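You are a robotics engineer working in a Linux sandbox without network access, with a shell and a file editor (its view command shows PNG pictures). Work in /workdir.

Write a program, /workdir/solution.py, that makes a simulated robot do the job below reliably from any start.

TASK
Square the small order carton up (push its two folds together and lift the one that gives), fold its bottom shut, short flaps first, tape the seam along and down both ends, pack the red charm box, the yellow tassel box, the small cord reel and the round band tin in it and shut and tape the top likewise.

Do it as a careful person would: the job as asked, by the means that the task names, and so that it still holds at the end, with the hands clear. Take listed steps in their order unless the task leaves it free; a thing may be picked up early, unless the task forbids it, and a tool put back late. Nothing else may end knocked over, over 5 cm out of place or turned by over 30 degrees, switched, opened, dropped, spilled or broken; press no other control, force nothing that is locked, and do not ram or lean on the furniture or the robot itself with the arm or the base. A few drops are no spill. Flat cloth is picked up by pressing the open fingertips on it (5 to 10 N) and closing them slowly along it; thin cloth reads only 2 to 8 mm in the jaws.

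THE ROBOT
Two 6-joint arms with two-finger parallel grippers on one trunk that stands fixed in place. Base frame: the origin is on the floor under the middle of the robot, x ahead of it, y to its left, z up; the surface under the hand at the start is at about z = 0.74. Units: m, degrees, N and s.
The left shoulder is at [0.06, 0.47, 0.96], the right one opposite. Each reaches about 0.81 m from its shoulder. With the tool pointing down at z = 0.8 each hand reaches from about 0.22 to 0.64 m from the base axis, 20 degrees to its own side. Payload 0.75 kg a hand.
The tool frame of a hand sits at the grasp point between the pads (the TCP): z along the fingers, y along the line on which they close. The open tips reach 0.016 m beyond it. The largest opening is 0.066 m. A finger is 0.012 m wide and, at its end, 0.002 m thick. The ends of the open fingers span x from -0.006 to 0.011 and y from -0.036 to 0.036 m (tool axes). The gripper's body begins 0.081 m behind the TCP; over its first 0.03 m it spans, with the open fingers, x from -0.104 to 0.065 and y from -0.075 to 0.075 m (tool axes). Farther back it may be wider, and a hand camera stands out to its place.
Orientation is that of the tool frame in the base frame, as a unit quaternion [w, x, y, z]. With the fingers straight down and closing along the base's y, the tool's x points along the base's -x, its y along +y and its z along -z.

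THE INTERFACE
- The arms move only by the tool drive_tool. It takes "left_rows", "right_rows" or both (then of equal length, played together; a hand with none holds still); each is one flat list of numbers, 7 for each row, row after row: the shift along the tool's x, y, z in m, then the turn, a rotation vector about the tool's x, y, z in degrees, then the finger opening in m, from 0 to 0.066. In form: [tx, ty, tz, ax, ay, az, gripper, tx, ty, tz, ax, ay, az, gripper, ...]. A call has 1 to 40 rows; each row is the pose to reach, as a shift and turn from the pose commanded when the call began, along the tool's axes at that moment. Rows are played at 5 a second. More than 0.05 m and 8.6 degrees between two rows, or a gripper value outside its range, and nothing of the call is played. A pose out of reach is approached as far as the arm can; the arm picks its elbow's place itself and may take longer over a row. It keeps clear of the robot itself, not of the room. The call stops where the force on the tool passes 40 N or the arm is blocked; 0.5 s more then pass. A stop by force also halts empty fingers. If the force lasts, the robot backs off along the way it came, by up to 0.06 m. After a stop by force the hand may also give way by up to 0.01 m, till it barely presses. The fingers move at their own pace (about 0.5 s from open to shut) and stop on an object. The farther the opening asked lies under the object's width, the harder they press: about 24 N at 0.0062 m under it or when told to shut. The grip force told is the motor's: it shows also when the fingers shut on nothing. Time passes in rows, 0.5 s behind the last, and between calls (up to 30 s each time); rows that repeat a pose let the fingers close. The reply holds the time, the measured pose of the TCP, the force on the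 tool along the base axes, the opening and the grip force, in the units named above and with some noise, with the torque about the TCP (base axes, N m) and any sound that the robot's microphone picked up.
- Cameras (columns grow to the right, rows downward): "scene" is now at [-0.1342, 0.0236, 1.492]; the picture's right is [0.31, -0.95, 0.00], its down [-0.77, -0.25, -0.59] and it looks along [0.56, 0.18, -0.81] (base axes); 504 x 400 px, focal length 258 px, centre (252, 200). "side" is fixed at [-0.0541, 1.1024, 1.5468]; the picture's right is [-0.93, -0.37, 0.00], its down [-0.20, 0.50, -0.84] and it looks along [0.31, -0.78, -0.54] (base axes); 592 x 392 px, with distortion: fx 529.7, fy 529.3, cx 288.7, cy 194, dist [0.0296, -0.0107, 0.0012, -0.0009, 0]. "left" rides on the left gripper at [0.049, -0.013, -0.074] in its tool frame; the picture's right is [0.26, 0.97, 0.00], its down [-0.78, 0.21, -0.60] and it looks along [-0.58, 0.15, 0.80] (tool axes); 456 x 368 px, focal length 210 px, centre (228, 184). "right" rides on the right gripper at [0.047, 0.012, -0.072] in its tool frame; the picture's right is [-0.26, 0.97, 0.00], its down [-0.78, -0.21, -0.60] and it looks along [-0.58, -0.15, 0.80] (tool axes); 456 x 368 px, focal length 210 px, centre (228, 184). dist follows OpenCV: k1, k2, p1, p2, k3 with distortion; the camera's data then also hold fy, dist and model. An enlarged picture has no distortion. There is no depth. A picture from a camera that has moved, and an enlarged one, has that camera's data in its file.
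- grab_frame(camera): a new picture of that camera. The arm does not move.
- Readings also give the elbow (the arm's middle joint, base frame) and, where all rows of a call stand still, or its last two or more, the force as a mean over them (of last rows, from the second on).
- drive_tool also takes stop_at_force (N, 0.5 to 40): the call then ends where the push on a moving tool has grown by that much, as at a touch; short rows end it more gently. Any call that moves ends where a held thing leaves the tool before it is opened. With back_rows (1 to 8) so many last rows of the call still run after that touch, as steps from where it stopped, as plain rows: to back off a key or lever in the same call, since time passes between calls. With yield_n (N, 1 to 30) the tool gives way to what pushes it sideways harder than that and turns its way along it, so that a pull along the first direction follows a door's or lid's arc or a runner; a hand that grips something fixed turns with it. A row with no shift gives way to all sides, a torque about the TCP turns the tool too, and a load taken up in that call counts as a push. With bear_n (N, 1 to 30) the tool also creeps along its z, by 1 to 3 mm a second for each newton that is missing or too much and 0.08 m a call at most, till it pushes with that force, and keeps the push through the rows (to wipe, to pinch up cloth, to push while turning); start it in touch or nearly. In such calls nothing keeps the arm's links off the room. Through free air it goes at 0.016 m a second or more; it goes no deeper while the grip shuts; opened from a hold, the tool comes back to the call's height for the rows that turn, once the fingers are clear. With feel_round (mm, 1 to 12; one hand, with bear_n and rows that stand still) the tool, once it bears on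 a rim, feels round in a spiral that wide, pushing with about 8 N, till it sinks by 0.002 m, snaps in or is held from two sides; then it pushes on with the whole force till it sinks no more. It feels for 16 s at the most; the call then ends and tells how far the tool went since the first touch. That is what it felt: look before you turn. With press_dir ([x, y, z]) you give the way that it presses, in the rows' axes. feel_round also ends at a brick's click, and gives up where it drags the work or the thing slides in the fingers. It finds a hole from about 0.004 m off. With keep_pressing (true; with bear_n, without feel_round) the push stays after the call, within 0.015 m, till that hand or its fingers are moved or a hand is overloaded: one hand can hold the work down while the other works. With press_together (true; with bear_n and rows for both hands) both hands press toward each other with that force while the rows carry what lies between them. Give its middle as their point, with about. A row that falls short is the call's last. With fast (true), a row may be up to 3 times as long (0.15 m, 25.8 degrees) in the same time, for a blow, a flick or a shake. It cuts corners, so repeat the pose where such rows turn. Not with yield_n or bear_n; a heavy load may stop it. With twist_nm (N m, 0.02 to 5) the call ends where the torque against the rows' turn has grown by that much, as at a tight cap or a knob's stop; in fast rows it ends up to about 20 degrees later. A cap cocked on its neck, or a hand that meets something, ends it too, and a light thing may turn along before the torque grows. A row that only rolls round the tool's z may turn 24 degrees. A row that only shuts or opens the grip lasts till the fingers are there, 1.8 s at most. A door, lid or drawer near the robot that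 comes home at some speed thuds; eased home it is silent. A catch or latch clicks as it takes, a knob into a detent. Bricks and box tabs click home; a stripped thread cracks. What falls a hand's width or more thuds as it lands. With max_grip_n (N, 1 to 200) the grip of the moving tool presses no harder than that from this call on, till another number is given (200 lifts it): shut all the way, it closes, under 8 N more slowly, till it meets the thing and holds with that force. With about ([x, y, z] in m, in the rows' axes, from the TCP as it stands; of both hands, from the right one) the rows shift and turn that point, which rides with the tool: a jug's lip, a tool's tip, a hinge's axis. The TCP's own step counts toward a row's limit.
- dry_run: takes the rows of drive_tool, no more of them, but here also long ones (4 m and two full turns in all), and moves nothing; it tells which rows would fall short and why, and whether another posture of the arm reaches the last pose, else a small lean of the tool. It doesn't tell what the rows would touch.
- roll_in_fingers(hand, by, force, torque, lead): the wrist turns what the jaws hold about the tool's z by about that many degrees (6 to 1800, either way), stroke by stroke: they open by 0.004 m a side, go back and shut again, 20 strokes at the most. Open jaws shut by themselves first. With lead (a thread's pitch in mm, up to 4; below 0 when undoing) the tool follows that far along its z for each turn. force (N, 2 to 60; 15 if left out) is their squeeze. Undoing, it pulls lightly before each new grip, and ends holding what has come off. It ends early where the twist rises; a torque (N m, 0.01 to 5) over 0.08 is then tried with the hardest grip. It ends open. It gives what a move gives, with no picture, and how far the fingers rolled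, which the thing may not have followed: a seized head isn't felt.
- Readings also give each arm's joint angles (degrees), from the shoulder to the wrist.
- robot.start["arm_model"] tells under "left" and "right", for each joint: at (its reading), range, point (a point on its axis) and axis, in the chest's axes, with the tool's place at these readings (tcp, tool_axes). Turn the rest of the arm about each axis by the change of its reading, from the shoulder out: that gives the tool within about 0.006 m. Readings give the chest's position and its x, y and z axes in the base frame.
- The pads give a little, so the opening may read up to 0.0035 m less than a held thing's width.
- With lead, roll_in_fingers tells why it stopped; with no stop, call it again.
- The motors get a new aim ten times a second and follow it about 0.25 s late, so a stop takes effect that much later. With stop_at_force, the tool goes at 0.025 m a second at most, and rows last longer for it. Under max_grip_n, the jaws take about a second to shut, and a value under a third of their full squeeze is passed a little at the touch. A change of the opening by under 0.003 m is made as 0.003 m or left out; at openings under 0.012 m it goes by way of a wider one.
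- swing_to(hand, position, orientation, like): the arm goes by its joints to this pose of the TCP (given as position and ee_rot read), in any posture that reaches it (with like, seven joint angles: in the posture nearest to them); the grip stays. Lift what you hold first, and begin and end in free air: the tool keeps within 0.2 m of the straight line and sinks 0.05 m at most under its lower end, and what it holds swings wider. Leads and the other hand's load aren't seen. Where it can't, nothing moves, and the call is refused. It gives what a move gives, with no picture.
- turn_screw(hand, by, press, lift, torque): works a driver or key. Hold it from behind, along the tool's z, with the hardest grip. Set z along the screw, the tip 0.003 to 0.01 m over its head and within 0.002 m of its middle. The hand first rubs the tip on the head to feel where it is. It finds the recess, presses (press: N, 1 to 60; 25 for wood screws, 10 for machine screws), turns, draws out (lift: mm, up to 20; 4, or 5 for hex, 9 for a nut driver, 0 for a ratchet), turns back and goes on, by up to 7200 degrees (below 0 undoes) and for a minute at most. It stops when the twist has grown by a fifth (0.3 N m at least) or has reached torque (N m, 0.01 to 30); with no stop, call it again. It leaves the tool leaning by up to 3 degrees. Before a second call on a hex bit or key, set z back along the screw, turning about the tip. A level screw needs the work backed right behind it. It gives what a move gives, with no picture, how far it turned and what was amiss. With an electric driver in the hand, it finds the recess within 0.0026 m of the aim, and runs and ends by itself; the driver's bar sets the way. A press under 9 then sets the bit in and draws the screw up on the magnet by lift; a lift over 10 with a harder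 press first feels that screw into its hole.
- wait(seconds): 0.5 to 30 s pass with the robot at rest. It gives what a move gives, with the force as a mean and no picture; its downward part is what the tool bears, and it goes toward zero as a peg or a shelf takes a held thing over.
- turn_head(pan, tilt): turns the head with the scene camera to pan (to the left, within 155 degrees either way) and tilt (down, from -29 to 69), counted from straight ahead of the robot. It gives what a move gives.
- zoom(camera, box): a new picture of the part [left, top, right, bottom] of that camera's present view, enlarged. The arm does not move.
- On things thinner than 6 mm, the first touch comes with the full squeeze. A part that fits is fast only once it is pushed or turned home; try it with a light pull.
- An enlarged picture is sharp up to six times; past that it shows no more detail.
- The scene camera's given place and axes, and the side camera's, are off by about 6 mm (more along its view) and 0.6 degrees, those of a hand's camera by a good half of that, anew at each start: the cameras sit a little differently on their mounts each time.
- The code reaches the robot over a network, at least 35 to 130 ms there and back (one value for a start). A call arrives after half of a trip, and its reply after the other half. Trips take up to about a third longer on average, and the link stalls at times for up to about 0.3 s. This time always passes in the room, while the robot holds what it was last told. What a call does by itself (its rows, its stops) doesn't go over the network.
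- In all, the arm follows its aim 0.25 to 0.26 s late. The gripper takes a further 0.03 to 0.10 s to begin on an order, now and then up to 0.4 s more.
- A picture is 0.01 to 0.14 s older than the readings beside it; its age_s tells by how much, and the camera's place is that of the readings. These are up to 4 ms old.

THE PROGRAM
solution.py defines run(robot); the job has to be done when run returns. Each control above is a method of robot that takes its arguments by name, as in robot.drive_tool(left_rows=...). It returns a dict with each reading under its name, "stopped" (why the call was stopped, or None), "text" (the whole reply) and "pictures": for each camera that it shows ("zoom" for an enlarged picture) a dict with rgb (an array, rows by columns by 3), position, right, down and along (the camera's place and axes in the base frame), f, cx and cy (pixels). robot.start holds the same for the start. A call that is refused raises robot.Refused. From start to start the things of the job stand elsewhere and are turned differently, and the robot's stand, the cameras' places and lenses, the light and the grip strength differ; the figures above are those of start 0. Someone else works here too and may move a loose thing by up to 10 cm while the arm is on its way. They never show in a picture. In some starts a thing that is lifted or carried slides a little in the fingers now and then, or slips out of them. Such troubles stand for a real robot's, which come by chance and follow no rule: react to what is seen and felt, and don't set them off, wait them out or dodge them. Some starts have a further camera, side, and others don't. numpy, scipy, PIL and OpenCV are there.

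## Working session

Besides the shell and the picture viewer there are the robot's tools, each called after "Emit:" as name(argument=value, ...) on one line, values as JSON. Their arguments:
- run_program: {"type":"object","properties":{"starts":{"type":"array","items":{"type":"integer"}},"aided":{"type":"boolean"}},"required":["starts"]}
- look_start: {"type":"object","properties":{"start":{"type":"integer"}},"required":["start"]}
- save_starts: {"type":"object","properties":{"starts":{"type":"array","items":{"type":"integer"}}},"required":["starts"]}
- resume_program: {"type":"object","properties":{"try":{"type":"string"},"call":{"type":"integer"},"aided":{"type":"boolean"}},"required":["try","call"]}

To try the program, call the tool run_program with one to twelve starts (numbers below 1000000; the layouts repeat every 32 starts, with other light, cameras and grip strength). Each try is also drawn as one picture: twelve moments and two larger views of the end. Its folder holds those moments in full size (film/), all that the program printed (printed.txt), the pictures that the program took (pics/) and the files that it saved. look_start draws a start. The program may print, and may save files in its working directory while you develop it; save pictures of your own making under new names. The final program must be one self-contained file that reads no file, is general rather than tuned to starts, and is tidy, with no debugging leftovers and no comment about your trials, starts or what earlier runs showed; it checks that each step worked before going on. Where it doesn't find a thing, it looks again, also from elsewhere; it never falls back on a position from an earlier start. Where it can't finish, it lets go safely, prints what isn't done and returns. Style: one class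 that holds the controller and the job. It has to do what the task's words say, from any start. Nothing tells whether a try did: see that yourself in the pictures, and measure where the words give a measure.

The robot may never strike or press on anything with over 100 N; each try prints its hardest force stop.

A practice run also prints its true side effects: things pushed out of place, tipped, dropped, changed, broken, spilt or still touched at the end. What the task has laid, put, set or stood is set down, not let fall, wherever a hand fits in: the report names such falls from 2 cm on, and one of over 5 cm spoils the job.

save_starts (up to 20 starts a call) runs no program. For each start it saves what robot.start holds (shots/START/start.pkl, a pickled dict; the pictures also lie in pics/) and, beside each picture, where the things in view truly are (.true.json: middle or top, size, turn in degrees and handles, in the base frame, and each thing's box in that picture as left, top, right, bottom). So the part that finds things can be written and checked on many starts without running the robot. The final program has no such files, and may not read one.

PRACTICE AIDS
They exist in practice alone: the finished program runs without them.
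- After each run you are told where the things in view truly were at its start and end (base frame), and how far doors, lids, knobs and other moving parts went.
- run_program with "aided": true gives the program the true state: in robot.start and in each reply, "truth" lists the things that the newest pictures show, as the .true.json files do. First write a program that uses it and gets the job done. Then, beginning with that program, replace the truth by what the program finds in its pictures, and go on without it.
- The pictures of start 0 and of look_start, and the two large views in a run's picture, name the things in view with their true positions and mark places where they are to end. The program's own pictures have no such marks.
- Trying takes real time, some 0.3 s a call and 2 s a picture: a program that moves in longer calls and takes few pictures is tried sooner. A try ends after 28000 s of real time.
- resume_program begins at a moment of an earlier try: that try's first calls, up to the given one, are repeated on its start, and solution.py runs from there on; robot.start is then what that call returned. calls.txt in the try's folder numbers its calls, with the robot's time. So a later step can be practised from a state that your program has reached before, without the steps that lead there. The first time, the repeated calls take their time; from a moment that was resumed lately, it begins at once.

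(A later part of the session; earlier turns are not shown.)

```bash
cd /workdir && cat src/ctrl.py && sed -n 1,211p src/see.py
```

```text
    # ---------------------------------------------------------------- readings and moves

    def call(self, name, **arguments):
        try:
            reply = getattr(self.robot, name)(**arguments)
        except self.robot.Refused as refusal:
            raise Trouble(f'the robot refused {name}: {refusal}') from None
        if 'left_position' in reply:
            self.now = reply
        return reply

    def pose(self, hand):
        w, x, y, z = self.now[hand + '_ee_rot']
        return self.error[hand] + self.now[hand + '_position'], Rotation.from_quat([x, y, z, w]).as_matrix()

    def joints(self, hand):
        return posture(hand, *self.pose(hand))

    def force(self, hand):
        return vec(*self.now[hand + '_force'])

    def width(self, hand):
        return self.now[hand + '_finger_gap']

    def tip(self, hand):
        p, R = self.pose(hand)
        return p + TIP * R[:, 2]

    def rebase(self, hand):
        """Takes the measured pose as the one aimed at, as the robot does after a stop."""
        self.sent[hand] = self.pose(hand)
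        self.goal[hand] = Way(*self.pose(hand))
        self.lead[hand], self.strain[hand] = np.zeros(6), np.zeros(6)

    def correct(self, hand, error):
        """Takes a hand to be this far from where it reads, till it next travels."""
        change, self.error[hand] = error - self.error[hand], error
        self.sent[hand], self.goal[hand] = (self.sent[hand][0] + change, self.sent[hand][1]), moved(self.goal[hand], change)

    def anchor(self, hand):
        """Books what a free hand is off its goal as an offset, which later moves make up for."""
        (p, R), goal = self.pose(hand), self.goal[hand]
        p0, R0 = forward(hand, posture(hand, goal.p, goal.R) + self.lead[hand])
        self.offset[hand] = self.sent[hand][0] - p0 + goal.p - p, goal.R @ R.T @ self.sent[hand][1] @ R0.T

    def command(self, hand, before, q, strain):
        """The pose to command so that the arm gets from one posture to the next against friction and load."""
        change = q - before
        self.lead[hand] = np.clip(self.lead[hand] + 4 * change, -DRAG, DRAG)
        p, R = forward(hand, q + self.lead[hand] + strain)
        return p + self.offset[hand][0], self.offset[hand][1] @ R

    def subdivided(self, rows):
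        """The rows, with more put in where a step is longer than the robot takes."""
        fine = []
        for last, row in zip([self.sent, *rows], rows):
            parts = int(max(max(norm(row[h][0] - last[h][0]) / 0.048, norm(rotvec(last[h][1].T @ row[h][1])) / 8.3) for h in row)) + 1
            fine += [{h: (*between(last[h], row[h], (k + 1) / parts), row[h][2]) for h in row} for k in range(parts)]
        return fine

    def play(self, tracks, bearing=None, **options):
        """Plays equally long lists of (position, orientation, opening); returns whether it got to their end."""
        rows = [dict(zip(tracks, row)) for row in zip(*tracks.values())]
        while rows:
            rows = self.subdivided(rows)
            count = 1
            while count < min(40, len(rows)) and all(norm(rotvec(self.sent[h][1].T @ rows[count][h][1])) < 150 for h in tracks):
                count += 1
            part, rows, lists = rows[:count], rows[count:], {}
            for h in tracks:
                p0, R0 = self.sent[h]
                lists[h + '_rows'] = [round(float(v), 5) for p, R, gap in (row[h] for row in part)
                                      for v in (*(R0.T @ (p - p0)), *rotvec(R0.T @ R), np.clip(gap, 0, OPEN))]
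                if bearing is not None:
                    options.update(bear_n=norm(bearing), press_dir=list(R0.T @ unit(bearing)))
            reply = self.call('drive_tool', **lists, **options)
            followed = bearing is None and 'out of reach' not in reply['text']  # otherwise the robot aims at where it is
            for h in tracks:
                self.sent[h], self.gap[h] = part[-1][h][:2] if followed else self.pose(h), part[-1][h][2]
                if reply['stopped']:
                    self.rebase(h)
            why = (reply['stopped'] or '').split(';')[0]
            for h in tracks:
                self.check_hold(h, 'held thing' in why and f'{h} hand' in why)
            if 'held thing' in why:
                return False
            if why:
                raise Trouble(why)
        return True

    def check_hold(self, hand, gone=False):
        """Gives a thing up for lost if it has left the hand; it is then looked for from where it was taken."""
        if self.held[hand]:
            name, _, place = self.held[hand]
            if gone or self.width(hand) < GIRTH[name] - 0.008:
                self.things[name], self.held[hand], self.gap[hand] = place, None, self.width(hand)
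                raise Trouble(f'the {name} is not in the hand')

    def go(self, step=0.03, hold=0, left=None, right=None, **options):
        """Moves one hand or both in straight lines through waypoints, by about step per row."""
        ways = {h: [w] if isinstance(w, Way) else list(w) for h, w in (('left', left), ('right', right)) if w}
        tracks = {h: [] for h in ways}
        at = {h: posture(h, *self.goal[h][:2]) for h in ways}
        for k in range(max(map(len, ways.values()))):
            to = {h: w[min(k, len(w) - 1)] for h, w in ways.items()}
            count = int(max(max(norm(to[h].p - self.goal[h].p) / step, norm(rotvec(self.goal[h].R.T @ to[h].R)) / 6.5) for h in ways) - 1e-3) + 1
            for h, way in to.items():
                strain = np.zeros(6)
                if way.force is not None:
                    q = posture(h, way.p, way.R)
                    strain = np.degrees(torques(h, q, way.force, way.at) / STIFFNESS)
                    strain *= MOST_STRAIN / max(MOST_STRAIN, norm(forward(h, q + strain)[0] - way.p))
                gap = (tracks[h][-1][2] if tracks[h] else self.gap[h]) if way.gap is None else way.gap
                for s in np.arange(1, count + 1) / count:
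                    q = posture(h, *between(self.goal[h], way, s))
                    q = np.clip(at[h] + wrap(q - at[h]), LOWEST - vec(2, 5, 4, 3, 12, 2), HIGHEST + 1)
                    tracks[h].append((*self.command(h, at[h], q, self.strain[h] + s * (strain - self.strain[h])), gap))
                    at[h] = q
                self.goal[h], self.strain[h] = way, strain
        return self.play({h: t + t[-1:] * hold for h, t in tracks.items()}, **options)

    def settle(self, *hands, tolerance=0.002):
        """Brings free hands exactly to their goals."""
        for _ in range(2):
            off = [h for h in hands if norm(self.pose(h)[0] - self.goal[h].p) > tolerance]
            for h in off:
                self.anchor(h)
            if off:
                self.go(**{h: self.goal[h] for h in off})

    def lower(self, steps):
        """Goes down through short steps, each a waypoint by hand, till a hand bears on something; returns how many were not finished."""
        for done, step in enumerate(steps):
            self.go(step=0.01, hold=1, **step)
            if max(self.off_goal(hand)[2] for hand in step) > 0.011:
                return len(steps) - done
        return 0

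    def grip(self, hand, gap, **options):
        goal = self.goal[hand]
        return self.go(hold=2, **{hand: goal._replace(gap=gap)}, **options)

    def press(self, hand, force, rows=7, **options):
        """Creeps down till the hand bears on something with this force."""
        self.go(hold=rows, bearing=-force * Z, **{hand: self.goal[hand]}, **options)
        self.rebase(hand)

    def travel(self, hand, way):
        """Moves a free hand to a waypoint by its joints, round whatever is in the way."""
        end = posture(hand, way.p, way.R)
        if slack(end) < -3:
            raise Trouble(f'the {hand} hand cannot reach its place')
        if way.gap is not None:
            self.gap[hand] = way.gap
        self.correct(hand, np.zeros(3))
        if self.now[hand + '_joint angles'][5] < 0:
            self.unflip(hand)
        start = posture(hand, *self.goal[hand][:2])
        chain = self.route(hand, start, end, 0.035) or self.route(hand, start, end, 0.012)
        if chain is None:
            raise Trouble(f'the {hand} hand has no free way')
        track = []
        for a, b in zip(chain, chain[1:]):
            p, R = forward(hand, np.linspace(a, b, 21))
            speed = max(np.linalg.norm(np.diff(p, axis=0), axis=1).max() / 0.038, np.abs(b - a).max() / 200,
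                        np.linalg.norm(rotvec(R[:-1].transpose(0, 2, 1) @ R[1:]), axis=1).max() / 7)
            qs = np.linspace(a, b, int(20 * speed) + 2)
            track += [(*self.command(hand, q0, q1, 0), self.gap[hand]) for q0, q1 in zip(qs, qs[1:])]
        self.goal[hand], self.strain[hand] = Way(way.p, way.R), np.zeros(6)
        self.play({hand: track + track[-1:]})
        self.anchor(hand)

    def unflip(self, hand):
        """Brings a wrist that has bent through straight back to its usual side."""
        p, R = self.pose(hand)
        p = vec(*p[:2], max(p[2], 1.0))
        self.go(**{hand: Way(p, R)})
        like = np.insert(posture(hand, p, DOWN) * np.where([1, 0, 0, 1, 0, 1], -SIDE[hand], 1), 2, 0)
        self.call('swing_to', hand=hand, position=list(p), orientation=[0, 0, 1, 0], like=list(like))
        self.rebase(hand)

    def balls(self, hand):
        return np.vstack([hand_shape(self.gap[hand]), *(LOAD[self.held[hand].name] if self.held[hand] else [])])

    def clearance(self, hand, qs, boxes):
        """How far each of these postures keeps from the boxes and from the other arm."""
        centres, radii = arm_shape(hand, qs, self.balls(hand))
        others, sizes = arm_shape(OTHER[hand], self.joints(OTHER[hand]), self.balls(OTHER[hand]))
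        apart = (np.linalg.norm(centres[:, :, None] - others[0], axis=-1) - sizes).min(-1)
        for box in boxes:
            apart = np.minimum(apart, box_distance(centres, box))
        return (apart - radii).min(-1)

    def route(self, hand, start, end, margin):
        """The shortest chain of postures found from start to end that keeps clear of everything."""
        boxes = self.obstacles()
        ends = [(forward(hand, q), min(margin, self.clearance(hand, q, boxes)[0]) - 0.003) for q in (start, end)]

        def free(chain):
            qs = np.vstack([np.linspace(a, b, int(np.abs(b - a).max() / 3) + 2) for a, b in zip(chain, chain[1:])])
            gone = np.cumsum(np.abs(np.diff(qs, axis=0, prepend=qs[:1])) @ vec(8, 8, 6, 2, 3, 2) / 1000)
            need = np.minimum(margin, np.minimum(ends[0][1] + 0.1 * gone, ends[1][1] + 0.1 * (gone[-1] - gone)))
            reach = np.linalg.norm((links(hand, qs)[1] - shoulder(hand))[:, :2], axis=1)
            return reach.min() >= min(0.14, reach[0], reach[-1]) - 0.01 and (self.clearance(hand, qs, boxes) >= need).all()

        def length(chain):
            return sum(np.max(np.abs(b - a) * vec(1.5, 1.5, 1.5, 1, 1, 1)) for a, b in zip(chain, chain[1:]))

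        def near(p, R, size):
            away = unit(shoulder(hand) - p) * rng.random() + Z * rng.random() - R[:, 2] * rng.random() + 0.4 * rng.normal(size=3)
            return posture(hand, p + size * rng.random() * unit(away), R)

        if free([start, end]):
            return [start, end]
        rng, best = np.random.default_rng(0), None
        for attempt in range(1500):
            if best and attempt > 250:
                break
            size = 0.15 + 0.25 * rng.random()
            vias = [near(*pose, size) for pose, _ in ends]
            middle = (vias[0] + vias[1]) / 2 + rng.normal(size=6) * vec(20, 15, 15, 15, 15, 15) + vec(15 * SIDE[hand], -15, 0, 0, 0, 0)
            vias = [vias[:1], vias[1:], vias, [middle], [vias[0], middle, vias[1]]][attempt % 5]
            chain = [start, *vias, end]
            if min(map(slack, vias)) >= 0 and (not best or length(chain) < length(best)) and free(chain):
                best = chain
        return best

    # ---------------------------------------------------------------- looking

    def picture(self, camera, box=None):
        """A new picture with its colours sorted, and with what the robot itself hides."""
        reply = self.call('zoom', camera=camera, box=box) if box else self.call('grab_frame', camera=camera)
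        raw = reply['pictures']['zoom' if box else camera]
        view = {key: np.asarray(raw[key]) for key in ('rgb', 'position', 'right', 'down', 'along', 'f', 'cx', 'cy')}
        view = {**remounted(view, self.mount[camera]), **colours(view['rgb'])}
        hidden = silhouette(view, [PLATFORM] if camera == 'scene' else self.fingers(camera))
        for hand in set(HANDS) - {camera}:
            centres, radii = arm_shape(hand, self.joints(hand), hand_shape(self.gap[hand]))
            hidden |= discs(view, centres[0], radii + 0.012)
        return {**view, 'clear': hidden == 0}

    def fingers(self, hand):
        (p, R), half = self.pose(hand), self.width(hand) / 2
        wedge = np.vstack([cuboid((-0.007, half - 0.001, TIP), (0.007, half + 0.003, TIP)), cuboid((-0.028, half - 0.001, -0.05), (0.028, half + 0.035, -0.05))])
        return [p + wedge * (1, side, 1) @ R.T for side in (-1, 1)]

    def face(self, pan=0, tilt=50):
        self.call('turn_head', pan=pan, tilt=tilt)
        self.scene = self.picture('scene')

    def look(self, point, reach):
        """An enlarged picture of the scene that reaches so far to both sides of a point."""
        size = vec(*self.scene['clear'].shape[::-1])
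        half = size * min(0.5, reach * self.scene['f'] / ((point - self.scene['position']) @ self.scene['along']) / size[0])
        middle = np.clip(project(self.scene, point), half, size - half)
        return self.picture('scene', [round(float(c)) for c in (*(middle - half), *(middle + half))])

    def foreground(self, view):
        """The pixels of a view that don't lie before the brown and orange things in the background."""
        first, mask = self.backdrop
        scale = view['f'] / first['f']
        shift = vec((scale, 0, view['cx'] - scale * first['cx']), (0, scale, view['cy'] - scale * first['cy']))
        return cv2.warpAffine(mask, shift, view['clear'].shape[::-1]) == 0

    def survey(self):
        self.park(*HANDS)
        self.face()
        view = self.look(vec(0.46, -0.03, TABLE), 0.65)
        patches = blobs(view['kraft'], 11)
        if not patches:
            raise Trouble('the carton is not to be seen')
        self.centre, self.yaw = footprint(view, patches[0], TABLE)[:2]
        self.calibrate_head()
        view = self.look(vec(0.46, -0.03, TABLE), 0.65)
        own = cv2.dilate(silhouette(view, placed(carton('lying', FLAT), *self.centre[:2], self.yaw)), np.ones((5, 5)))
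        self.backdrop = view, cv2.dilate(np.uint8(~view['grey'] & ~view['blue'] & (own == 0)), np.ones((3, 3)))
        white = unproject(view, np.vstack([patch for patch in blobs(view['white']) if len(patch) > 2500] or [(0, 0)]), TABLE)
        white = white[np.abs(white[:, 1] - self.centre[1]) < 0.3]
        if len(white):
            foot = white[white[:, 0] < white[:, 0].min() + 0.12]
            self.leaflet = easel(foot[:, 0].min(), foot[:, 1].min() - 0.02, foot[:, 1].max() + 0.02)
        for patch in blobs(view['blue']):
            floor = unproject(view, patch, TABLE)
            if floor[:, 0].min() < 0.24:
                self.edge = floor[np.abs(floor[:, 1]) < 0.4, 0].max(initial=self.edge)
        for name in SIZE:
            self.find(name)
        self.wall = self.things[GUN][0][1] - 0.24
        for hand in HANDS:
            self.calibrate_hand(hand)

    def calibrate_head(self):
        """Finds the flat carton, and the error of the scene camera's mount from how the carton seems to shift as the head turns."""
        corners, sightings = cuboid((-0.2, -0.13, 0.75), (0.2, 0.13, 0.75))[::2], []
        for pan, tilt in ((35, 55), (-35, 55), (0, 69), (0, 32), (0, 50)):
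            self.face(pan, tilt)
            view = self.look(self.centre, 0.3)
            slots = [np.mean([np.min(sample(view, 'light', self.at(along, across, 0.012) + np.outer(np.linspace(-0.02, 0.02, 40), heading(self.yaw))))
                              for across in (-0.11, -0.09, -0.07, 0.07, 0.09, 0.11)]) for along in (0.035, -0.035)]
            self.yaw = wrap(self.yaw - 90 + 180 * (slots[1] < slots[0] and not sightings)) + 90
            (*pose, scale), doubt = match(view, view['kraft'] - 1.0 * (view['clear'] & ~view['kraft']),
                                          lambda x, y, yaw, scale: placed(carton('lying', FLAT) * (scale, scale, 1), x, y, yaw),
                                          (*self.centre[:2], self.yaw, 1), (0.01, 0.01, 3, 0.02))
            if doubt < 0.1:
                self.centre, self.yaw = vec(*pose[:2], TABLE), pose[2]
                sightings.append((view, project(view, placed([corners * (scale, scale, 1)], *pose)[0])))
        if len(sightings) < 3:
            raise Trouble('the flat carton is not to be made out')
        usual = vec(0.005, 0.005, 0.008, 0.6, 0.6, 0.6)

        def misfit(x):
            off = [unproject(remounted(view, x[3:] * usual), pixels, 0.75) - placed([corners], *x[:3])[0] for view, pixels in sightings]
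            return np.append(np.ravel(off) / 0.001, x[3:])

        x = least_squares(misfit, [*self.centre[:2], self.yaw, *np.zeros(6)]).x
        self.centre, self.yaw, self.mount['scene'] = vec(*x[:2], TABLE), x[2], self.mount['scene'] + x[3:] * usual

    def calibrate_hand(self, hand):
        """Corrects the place of a hand's camera by where it sees the fingertips, with the carton behind them."""
        spot = self.at(0.08 * SIDE[hand] * np.sign(sin(self.yaw)), 0)
        outward = azimuth(spot - shoulder(hand))
        self.travel(hand, tip_at(spot + 0.08 * Z - 0.07 * heading(outward), aim(outward, 15, 180), OPEN))
        view, (p, R), offsets = self.picture(hand), self.pose(hand), []
        pixels = np.vstack(blobs(~view['kraft'] & (view['light'] < np.median(view['light'][view['kraft']]) - 0.5)) or [(0, 0)])
        for side in (-1, 1):
            corner = p + R @ (0.006, side * self.width(hand) / 2, TIP)
            expected, beyond = project(view, np.array([corner, corner + R @ (0.001, -0.001 * side, 0.001)]))
            near = pixels[np.linalg.norm(pixels - expected, axis=1) < 35]
            if len(near):
                offsets.append((expected - near[np.argmax(near @ (beyond - expected))]) * ((corner - view['position']) @ view['along']) / view['f'])
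        self.note('tips', np.array(offsets) * 1000)
        if len(offsets) == 2 and norm(offsets[0] - offsets[1]) < 0.008:
            self.mount[hand][:2] += np.mean(offsets, 0)
        self.park(hand)

    def sight_carton(self, guesses=None, slope=0.0, loose=False):
        """Fits the carton to a new picture from each guess (yaw, skew), a flat one at a slope; returns whether it looks as expected."""
        view, (near, far, short) = self.look(self.centre, 0.33), self.flaps
        evidence = (view['kraft'] & self.foreground(view)) - 1.0 * ((view['grey'] | view['blue']) & view['clear'])
        flex = 0.3 if self.stance not in RIM else 12.0 if loose else 3.0
        fits = [match(view, evidence, lambda x, y, yaw, *angles: placed(carton(self.stance, *angles, ends, slope * (skew < 8)), x, y, yaw),
                      (*self.centre[:2], yaw, skew, near, far), (0.02, 0.02, 5, 0.3 if skew < 8 or self.stance == 'top' else 2 if short > 80 else 7, flex, flex), 40)
                for yaw, skew in guesses or [(self.yaw, 90 if short else self.skew)] for ends in {short, SPRUNG if loose else short}]
        (x, y, yaw, *angles), doubt = min(fits, key=lambda fit: fit[1])
        self.note('fit', doubt, angles)
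        fitting = doubt < (0.15 if self.stance == 'top' and near < 0 else 0.1)  # what is packed does not look like card
        if fitting:
            self.centre, self.yaw, self.skew = vec(x, y, self.centre[2]), yaw, angles[0]
        return fitting

    def find_carton(self):
        """Finds the carton, if need be with the hands out of the way."""
        if not self.sight_carton():
            self.park(*self.free_hands())
            skews = (90,) if self.stance in RIM else (FLAT, 22, 85)
            if not self.sight_carton([(self.yaw + turned, skew) for turned in (0, -30, 30) for skew in skews], loose=self.stance in RIM):
                raise Trouble('the carton does not stand as it should')

    def locate_hands(self):
        """Corrects the readings of the fingertips by where each hand's own camera sees the carton.

        A hand that is turned against its readings misses its place the more, the farther it points from straight down."""
        def shift(x):
            return x[:3] + np.cross(np.radians(x[3:]), WRIST * (self.pose(hand)[1][:, 2] + Z))

        for hand in HANDS:
            view, tip = self.picture(hand), self.tip(hand)
            faces = np.array(placed(carton(self.stance, self.skew, *self.flaps), *self.centre[:2], self.yaw)) - tip
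            evidence = view['kraft'] - 1.0 * (view['clear'] & (view['grey'] | view['blue']))
            x, doubt = match(view, evidence, lambda *x: (faces - shift(x)) @ Rotation.from_rotvec(x[3:], degrees=True).as_matrix() + tip,
                             np.zeros(6), (0.005, 0.005, 0.005, 3, 3, 3), 400)
            self.note('tips', hand[0], np.array([heading(self.yaw), heading(self.yaw - 90), Z]) @ shift(x) * 1000, x[3:], doubt)
            if doubt < 0.08 and norm(shift(x)) < 0.045:
                self.correct(hand, shift(x))

    def fit_thing(self, name, view, guesses):
        """Fits a thing to a view from each guess (x, y, yaw); takes the best fit if it is good."""
        own = binary_fill_holes(np.any([view[tint] for tint in TINT[name]], 0))
        evidence = own - 1.0 * (view['clear'] & ~own & ~view['kraft'])
        fits = [match(view, evidence, lambda x, y, yaw, up: placed([solid + up * Z for solid in SHAPE[name]], x, y, yaw),
                      (*guess, 0), (0.02, 0.02, 15, 0.002), 8) for guess in guesses]
        (x, y, yaw, _), doubt = min(fits, key=lambda fit: fit[1], default=(np.zeros(4), 1))
        self.note('fit', name, doubt)
        good = doubt < 0.2 + 0.04 * self.failures  # a thing that has fallen may lie aslant
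        if good:
            self.things[name] = vec(x, y, TABLE + SIZE[name][2] / 2), wrap(yaw)
        return good

    def sight(self, name, hand=None):
        """Looks at a thing where it was last seen, with a hand's camera or from close up with the head's."""
        middle, yaw = self.things[name]
        return self.fit_thing(name, self.picture(hand) if hand else self.look(middle, 0.08 + SIZE[name][0] / 2), [(*middle[:2], yaw)])

    def search(self, name):
        """Looks for a thing all over the table."""
        view, guesses = self.look(vec(0.46, -0.03, TABLE), 0.65), []
        for patch in blobs(binary_fill_holes(view[TINT[name][0]])):
            middle, yaw, length, _ = footprint(view, patch, TABLE + SIZE[name][2] * 0.8)
            inside = self.stance == 'top' and box_distance(unproject(view, patch.mean(0), RIM['top']), (self.centre, turn(Z, self.yaw), vec(END, WALL, 1))) < 0
            if 0.03 < length < 0.2 and middle[0] > (0.255 if name == TIN else 0.2) and norm((middle - shoulder(HAND[name]))[:2]) < 0.8 and not inside:
                guesses += [(*(middle - turn(Z, yaw) @ ROLL)[:2], yaw) for yaw in range(0, 360, 45)] if name == GUN else [(*middle[:2], yaw)]
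        return self.fit_thing(name, view, guesses) and self.sight(name)

    def find(self, name):
        """Finds a thing on the table, if need be with the hands out of the way and the head turned elsewhere."""
        if name in self.things and self.sight(name) or self.search(name):
            return
        self.park(*self.free_hands())
        found = False
        for pan in (0, -30, 30):
            if not found:
                self.face(pan)
                found = self.search(name)
        self.face()
        if not found:
            raise Trouble(f'the {name} is not to be found')

    def find_roller(self):
        """How far the roller of the held gun truly is from where the arm's readings put it; None if it is not to be made out."""
        p, R = self.pose('right')
        G = R @ GUN_TOOL.T
        roller = p - G @ GUN_TCP
        view = self.look(roller - 0.07 * G[:, 0], 0.17)
        box = cv2.dilate(silhouette(view, placed(carton(self.stance, 90, *self.flaps), *self.centre[:2], self.yaw)), np.ones((15, 15))) > 0
        own = binary_fill_holes(~view['grey'] & ~view['blue'] & ~(view['kraft'] & box))
        evidence = (own & (self.foreground(view) | box | view['red'])) - 1.0 * (view['clear'] & ~own & ~view['white'])

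        def shape(*x):
            turned = G @ Rotation.from_rotvec(x[3:], degrees=True).as_matrix()
            return [(solid - ROLLER - GUN_LEVEL * Z) @ turned.T + roller + G @ x[:3] for solid in SHAPE[GUN]]

        x, doubt = match(view, evidence, shape, np.zeros(6), (0.005, 0.009, 0.009, 2.5, 2.5, 2.5), 40)
        ray = unit(roller - view['position']) @ G
        shift = x[:3] - ray * (ray @ x[:3])  # one picture tells too little of the distance
        self.note('roller', shift * 1000, x[3:], doubt)
        return G @ shift if doubt < 0.25 and norm(shift) < 0.05 else None
```

```bash
cd /workdir && sed -n 266,352p src/job.py && sed -n 498,650p src/job.py && sed -n 776,798p src/job.py && ls runs | tail -20
```

```text
    @staticmethod
    def clamp(middle, yaw, roll, left_tilt, right_tilt, right_roll, gap, force=0.0, out=0.0, twist=0.0):
        """Fingertips against both ends: the open left ones steer the carton, and the shut right ones are its pivot."""
        u = heading(yaw)
        reach = u * (END + 0.003 + out)
        return (tip_at(middle + reach, turn(Z, twist) @ turn(u, roll) @ aim(yaw + 180, left_tilt, 180), gap, -force * u),
                tip_at(middle - reach, aim(yaw, right_tilt, right_roll), 0.0, force * u))

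    def carry(self, force, path, stance, flaps, place):
        """Clamps the carton by its ends and takes it along a path of the clamp, after which it has a new stance, flaps and place."""
        def slack_in_clamp():
            """Checks that the carton is between the hands; returns how much farther in than expected each finds its end."""
            self.note('clamped')
            across = self.tip('left') - self.tip('right')
            if abs(norm(across) - 2 * END - 0.008) > 0.03:
                raise Trouble('the hands do not hold the carton by its ends')
            return (self.off_goal('right') - self.off_goal('left')) @ unit(across) / 2

        def raised(pose, up):
            return pose[0] + up * Z, *pose[1:]

        self.approach(lambda: [way._replace(gap=0.06) for way in self.clamp(*raised(path()[0], 0.03), out=0.035)])
        self.locate_hands()
        *poses, last = path()
        lifts, out, twist = stance != self.stance, 0.0, 0
        poses.append(raised(last, 0.027 * lifts))
        self.both([self.clamp(*poses[0], out=0.02)])
        self.settle(*HANDS)
        self.both([self.clamp(*poses[0], force=force)], step=0.005, hold=2)
        for start, end in zip(poses, poses[1:]):
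            out = np.clip(out - slack_in_clamp(), -0.01 * lifts, 0)
            if end is poses[-1]:
                self.stance, self.flaps, self.centre, self.yaw, self.skew = stance, flaps, vec(*place[:2], RIM[stance]), last[1], 90
            self.both([self.clamp(*[a + (b - a) * s for a, b in zip(start, end)], force=force, out=out) for s in np.arange(7) / 6], step=0.02)
        if lifts:
            last = raised(last, 0.009 * self.lower([dict(zip(HANDS, self.clamp(*raised(last, up), force=force, out=out))) for up in (0.018, 0.009, 0)]))
        slack_in_clamp()
        down = raised(last, -0.004)
        for _ in range(5):
            self.both([self.clamp(*down, force=6, twist=twist)], step=0.005, hold=2)
            if stance == 'top' or flaps[2] or not self.sight_carton() or abs(self.skew - 88) < 2 or abs(self.yaw - last[1]) > 12:
                break
            twist = np.clip(twist + self.skew - 88, -24, 24)  # the left wall turns with the left hand, which trues the corners
        self.both([self.clamp(*pose, out=out, twist=twist) for pose, out in ((last, 0.01), (last, 0.03), (raised(last, 0.03), 0.04))], step=0.012)
        self.find_carton()

    def stand_up(self):
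        """Rolls the lying carton a quarter turn onto its top flaps."""
        def path():
            start, end = self.at(0, 0, 0.1235), place + 0.877 * Z + heading(yaw - 90) * 0.035
            tilt = np.interp(self.yaw, [68, 80], [100, 90])
            poses = [(start, self.yaw, 90, tilt, 78), (start + 0.13 * Z, self.yaw, 90, tilt, 82), (end + 0.09 * Z, yaw, 180, 90, 82), (end, yaw, 180, 104, 82)]
            return [(*pose, pose[2] - 225, 0.06) for pose in poses]

        place, yaw = FOLDING
        if self.stance == 'lying':
            self.carry(10, path, 'bottom', self.flaps, place)

    def slide(self, place, yaw, leeway=1.0):
        """Slides the standing carton along the table and turns it, till it stands square at a place."""
        def pose(centre, yaw):
            if self.stance == 'bottom' and not self.flaps[2]:  # it shears easily, so the fingers must be square to its ends
                return vec(*centre[:2], 0.877), yaw, 180, 104, 82, -45, 0.06
            tilt, nearer = (14, 0.01) if self.flaps[2] else (62, 0.02)
            return vec(*centre[:2], RIM[self.stance] - 0.02) - heading(yaw - 90) * nearer, yaw, 0, tilt, tilt, 180, 0.06

        for _ in range(3):
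            if max(norm((self.centre - place)[:2]) / 0.014, abs(self.yaw - yaw) / 3.5) < leeway and (self.flaps[2] or abs(self.skew - 90) < 3.5):
                return
            self.carry(8, lambda: [pose(self.centre, self.yaw), pose(place, self.yaw), pose(place, yaw)], self.stance, self.flaps, place)

    def turn_over(self):
        """Turns the carton from its top flaps onto its taped bottom."""
        def path():
            start, high = self.at(0, 0, -0.075), place + 0.96 * Z
            poses = [(start, self.yaw, 180, 112, 80), (start + 0.03 * Z, self.yaw, 180, 100, 82), (high, yaw, 180, 90, 82),
                     (high, yaw, 90, 90, 82), (high, yaw - 5, 0, 90, 82), (place + 0.816 * Z, yaw - 5, 0, 79, 63)]
            return [(*pose, pose[2] - 90, 0.035) for pose in poses]

        place, yaw = FOLDING
        if self.stance == 'bottom':
            self.slide(*TURNING)
            self.carry(12, path, 'top', (0, 0, 0), place)

    # ---------------------------------------------------------------- flaps

    def fold_short_flaps(self):

    # ---------------------------------------------------------------- taking things and putting them down

    def grasp(self, name, middle=None, like=None):
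        """The waypoint at which a thing is taken: across a box or the gun's handle, or leaning toward a round thing."""
        middle, yaw = self.things[name][0] if middle is None else middle, self.things[name][1]
        hand, p, outward = HAND[name], vec(*middle[:2], TABLE + GRASP_HEIGHT), azimuth(middle - shoulder(HAND[name]))
        if name == GUN:
            tip = vec(*middle[:2], TABLE + 0.012) + turn(Z, yaw) @ HANDLE
            options = [tip_at(tip, turn(Z, yaw + twist) @ turn(X, 0.6 * twist) @ aim(0, pitch), 0.044)
                       for pitch in (24, 19) for twist in (0, 3, -3, 6, -6, 9, -9)]
        elif hand == 'right':
            options = [Way(p, aim(outward + twist, lean, 180), OPEN) for lean in (32, 16) for twist in (0, 15, -15, 30, -30, 45, -45, 60, -60)]
        else:
            options = [Way(p, turn(heading(outward - 90), lean) @ frame(-Z, heading(yaw + side)), OPEN) for lean in (0, 6, 12, 18) for side in (90, -90)]
            options.sort(key=lambda way: way.R[2, 0] > 0.03)
        gun, gun_yaw = self.things[GUN]
        boxes = [box for box in self.obstacles()[2:] if box[0] is not self.things[name][0] and box[0] is not gun] + [block((-0.4, -0.7, 0), (0.21, 0.7, 0.85))]
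        boxes += [(gun + turn(Z, gun_yaw) @ middle, turn(Z, gun_yaw + turned), half) for middle, turned, half in GUN_PARTS if name != GUN]

        def worth(way):
            qs = np.array([posture(hand, way.p + z * Z, way.R) for z in (0, 0.17 if name == GUN else 0.08)])
            centres, radii = arm_shape(hand, qs, hand_shape(way.gap))
            return min(2, *map(slack, qs)) + 400 * min(0.008, *((box_distance(centres, box) - radii).min() for box in boxes))

        return max(options, key=worth if like is None else lambda way: np.trace(way.R.T @ like.R))

    def hover(self, name, height):
        """Brings a hand to just above a thing, led by its own camera; returns the waypoint for taking it."""
        hand = HAND[name]
        for _ in range(5):
            self.find(name)
            middle, way = self.things[name][0], self.grasp(name)
            self.travel(hand, moved(way, (height + 0.04) * Z))
            for _ in range(2):
                seen, before, way = self.sight(name, hand), way, self.grasp(name, like=way)
                if not seen or norm(way.p - before.p) > 0.025 or norm(rotvec(way.R.T @ before.R)) > 15:
                    break
                self.go(**{hand: moved(way, height * Z)})
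                self.settle(hand, tolerance=0.0015)
            else:
                self.miss[hand] = (middle - self.things[name][0]) @ way.R
                return way
        raise Trouble(f'the {name} is not where it was seen')

    def pick(self, name, lift):
        hand, way = HAND[name], self.hover(name, 0.06 if name == GUN else 0.045)
        if self.lower([{hand: moved(way, -back * way.R[:, 2])} for back in np.linspace(0.045, 0, 6)]):
            raise Trouble(f'a finger landed on something beside the {name}')
        self.settle(hand, tolerance=0.004)
        self.note('at', name)
        self.grip(hand, 0.0, max_grip_n=14 if name == GUN else 12)
        self.call('wait', seconds=1)
        self.note('gripped', name)
        self.held[hand] = Held(name, Way(way.p, way.R), self.things.pop(name))
        self.check_hold(hand)
        self.go(step=0.02, hold=3, **{hand: Way(way.p + lift * Z, way.R)})
        if name == GUN:  # held lightly till now, it has sagged against the hand
            self.grip(hand, 0.0, max_grip_n=200)
        if self.width(hand) > GIRTH[name] + 0.006:
            raise Trouble(f'the {name} sits askew in the hand')

    def put_down(self, hand, way, place, lift):
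        """Lowers the held thing onto the table, lets go of it and lifts the hand."""
        name = self.held[hand].name
        self.go(step=0.012, hold=2, **{hand: moved(way, (0.002 if name == GUN else -0.002) * Z)})
        self.things[name], self.held[hand] = place, None
        self.grip(hand, 0.05 if name == GUN else OPEN)
        self.go(step=0.02, **{hand: moved(way, lift * Z)})

    def put_back(self, hand):
        name, way, place = self.held[hand]
        self.travel(hand, moved(way, (0.17 if name == GUN else 0.08) * Z))
        self.put_down(hand, way, place, 0.1)

    def free_room(self, name, middle):
        """How far a thing at this place would keep from the room that the work needs, and from the other things."""
        length, width, _ = SIZE[name]
        points = middle + np.outer(np.linspace(-1, 1, 3) * (length - width) / 2, heading(self.things[name][1]))
        radius = width / 2 * (1 if length == width else 1.3)
        needed = [(vec(*place[:2], TABLE), turn(Z, yaw), vec(END + 0.03, WALL + 0.03, 1))
                  for place, yaw in (FOLDING, TURNING, self.taping, (self.taping[0], 100), (self.taping[0], 125))]
        needed += [(self.at(side * FOLD, 0), turn(Z, self.yaw), vec(*room, 1)) for side, room in ((1, (0.047, 0.045)), (-1, (0.04, 0.03)))]
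        others = [(m, turn(Z, yaw), SIZE[other] / 2) for other, (m, yaw) in self.things.items() if other != name]
        gun, gun_yaw = self.things[GUN]
        others += [(self.centre, turn(Z, self.yaw), vec(FOLD - 0.015, 0.125, 1)), (gun + turn(Z, gun_yaw) @ HANDLE, turn(Z, gun_yaw), vec(0.1, 0.07, 1)),
                   (self.leaflet[0], self.leaflet[1], self.leaflet[2] + 0.02)]
        return [min(box_distance(points, box).min() for box in boxes) - radius for boxes in (needed, others)]

    def make_room(self):
        """Chooses where to tape, and moves aside what lies at the folds or where the carton is to stand."""
        def room(place, yaw):
            gun, gun_yaw = self.things[GUN]
            roll = box_distance(gun + turn(Z, gun_yaw) @ ROLL, (place + TABLE * Z, turn(Z, yaw), vec(END, WALL, 1))) - 0.055
            return min(0.015, roll, box_distance(place + 0.9 * Z - 0.27 * heading(yaw), self.leaflet))

        self.taping = max(TAPING, key=lambda choice: room(*choice))
        for name in PACKING:
            if self.failures:
                self.find(name)
            middle, yaw = self.things[name]
            if self.free_room(name, middle)[0] >= 0:
                continue
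            hand = HAND[name]
            places = [vec(x, y, middle[2]) for x in np.arange(self.edge + 0.05, 0.6, 0.01) for y in np.arange(0.1, 0.52, 0.01) * SIDE[hand]
                      if 0.27 < norm(vec(x, y) - shoulder(hand)[:2]) < 0.57]
            place = max(places, key=lambda p: min(0, *(self.free_room(name, p) - vec(0.012, 0.03))) - 0.02 * norm(p - middle))
            there = self.grasp(name, place)
            self.note('aside', name, middle, place)
            self.pick(name, 0.06)
            taken = self.held[hand].way.R
            there = Way(there.p, turn(Z, azimuth(there.R[:, 2]) - azimuth(taken[:, 2])) @ taken if hand == 'right' else taken)
            self.travel(hand, moved(there, 0.06 * Z))
            self.put_down(hand, there, (place, yaw), 0.08)
            self.park(hand)
            self.find(name)

    def pack(self, name):
        """The boxes go side by side at the left end, and the round things on top of them."""
        hand, (along, across, base, lean) = HAND[name], PACKING[name]
        if self.failures and not self.search(name) and self.lies_inside(name):
            self.things.pop(name, None)
            return
        self.park(OTHER[hand])
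        self.pick(name, 0.08)
        self.find_carton()
        taken = self.held[hand].way.R
        for more in (0, 4, 8, 12, 16):  # a stretched arm has to slant the hand
            R = turn(heading(self.yaw), -lean) @ aim(self.yaw + 180 * (hand == 'left'), more - np.degrees(np.arctan2(taken[2, 0], -taken[2, 2])), 180)
            way = Way(self.at(along, across, -0.0955 + base + GRASP_HEIGHT + SIZE[name][1] / 2 * sin(abs(lean))) - R @ self.miss[hand] * (0.6, 0.6, 0), R)
            above = moved(way, 0.19 * Z - 0.015 * heading(self.yaw - 90))
            if min(slack(posture(hand, w.p, R)) for w in (way, above)) > -1:
                break
        self.travel(hand, above)
        self.go(step=0.02, **{hand: moved(way, 0.04 * Z)})
        self.settle(hand)
        self.lower([{hand: moved(way, up * Z)} for up in np.linspace(0.026, -0.002, 5)])
        self.note('placed', name)
        self.held[hand] = None
        self.grip(hand, min(OPEN, SIZE[name][1] + 0.012))
        self.go(step=0.015, **{hand: [moved(way, 0.04 * Z), above]})
        self.park(hand)
        if not self.lies_inside(name):
            raise Trouble(f'the {name} is not to be seen in the carton')

    def lies_inside(self, name):
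        """Whether a thing's colour shows through the carton's open top."""
        opening = [self.at(along, across) for along in np.arange(-0.108, 0.11, 0.004) for across in np.arange(-0.08, 0.06, 0.004)]
        shown = sample(self.look(self.centre, 0.2), TINT[name][0], np.array(opening)).sum()
        self.note('taped', [shown])
        return shown > 20

    # ---------------------------------------------------------------- taping
        self.check_tape()

    # ---------------------------------------------------------------- the job

    def plan(self):
        def shutting(side):
            return [(f'fold the short {side} flaps', self.fold_short_flaps), (f'fold the near {side} flap', self.fold_near_flap),
                    (f'fold the far {side} flap', self.fold_far_flap), (f'tape the {side}', self.seal)]

        return [('find the things', self.survey), ('make room', self.make_room), ('square the carton', self.square),
                ('stand the carton up', self.stand_up), *shutting('bottom'), ('turn the carton over', self.turn_over),
                ('open the top wide', self.flare_long_flaps), *[(f'pack the {name}', partial(self.pack, name)) for name in PACKING], *shutting('top')]

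    def run(self):
        steps = self.plan()
        try:
            while steps:
                self.attempt(*steps[0])
                steps.pop(0)
        except Trouble as trouble:
            print(f'Stopped because {trouble}. Not done: {"; ".join(what for what, _ in steps)}.')
            with suppress(Trouble):
                self.retreat()
092_start21
092_start22
092_start25
092_start26
093_start14
094_start26
095_start15
096_start123
096_start124
096_start125
096_start126
096_start127
096_start128
096_start129
096_start130
096_start131
096_start132
096_start133
096_start134
097_start125
```

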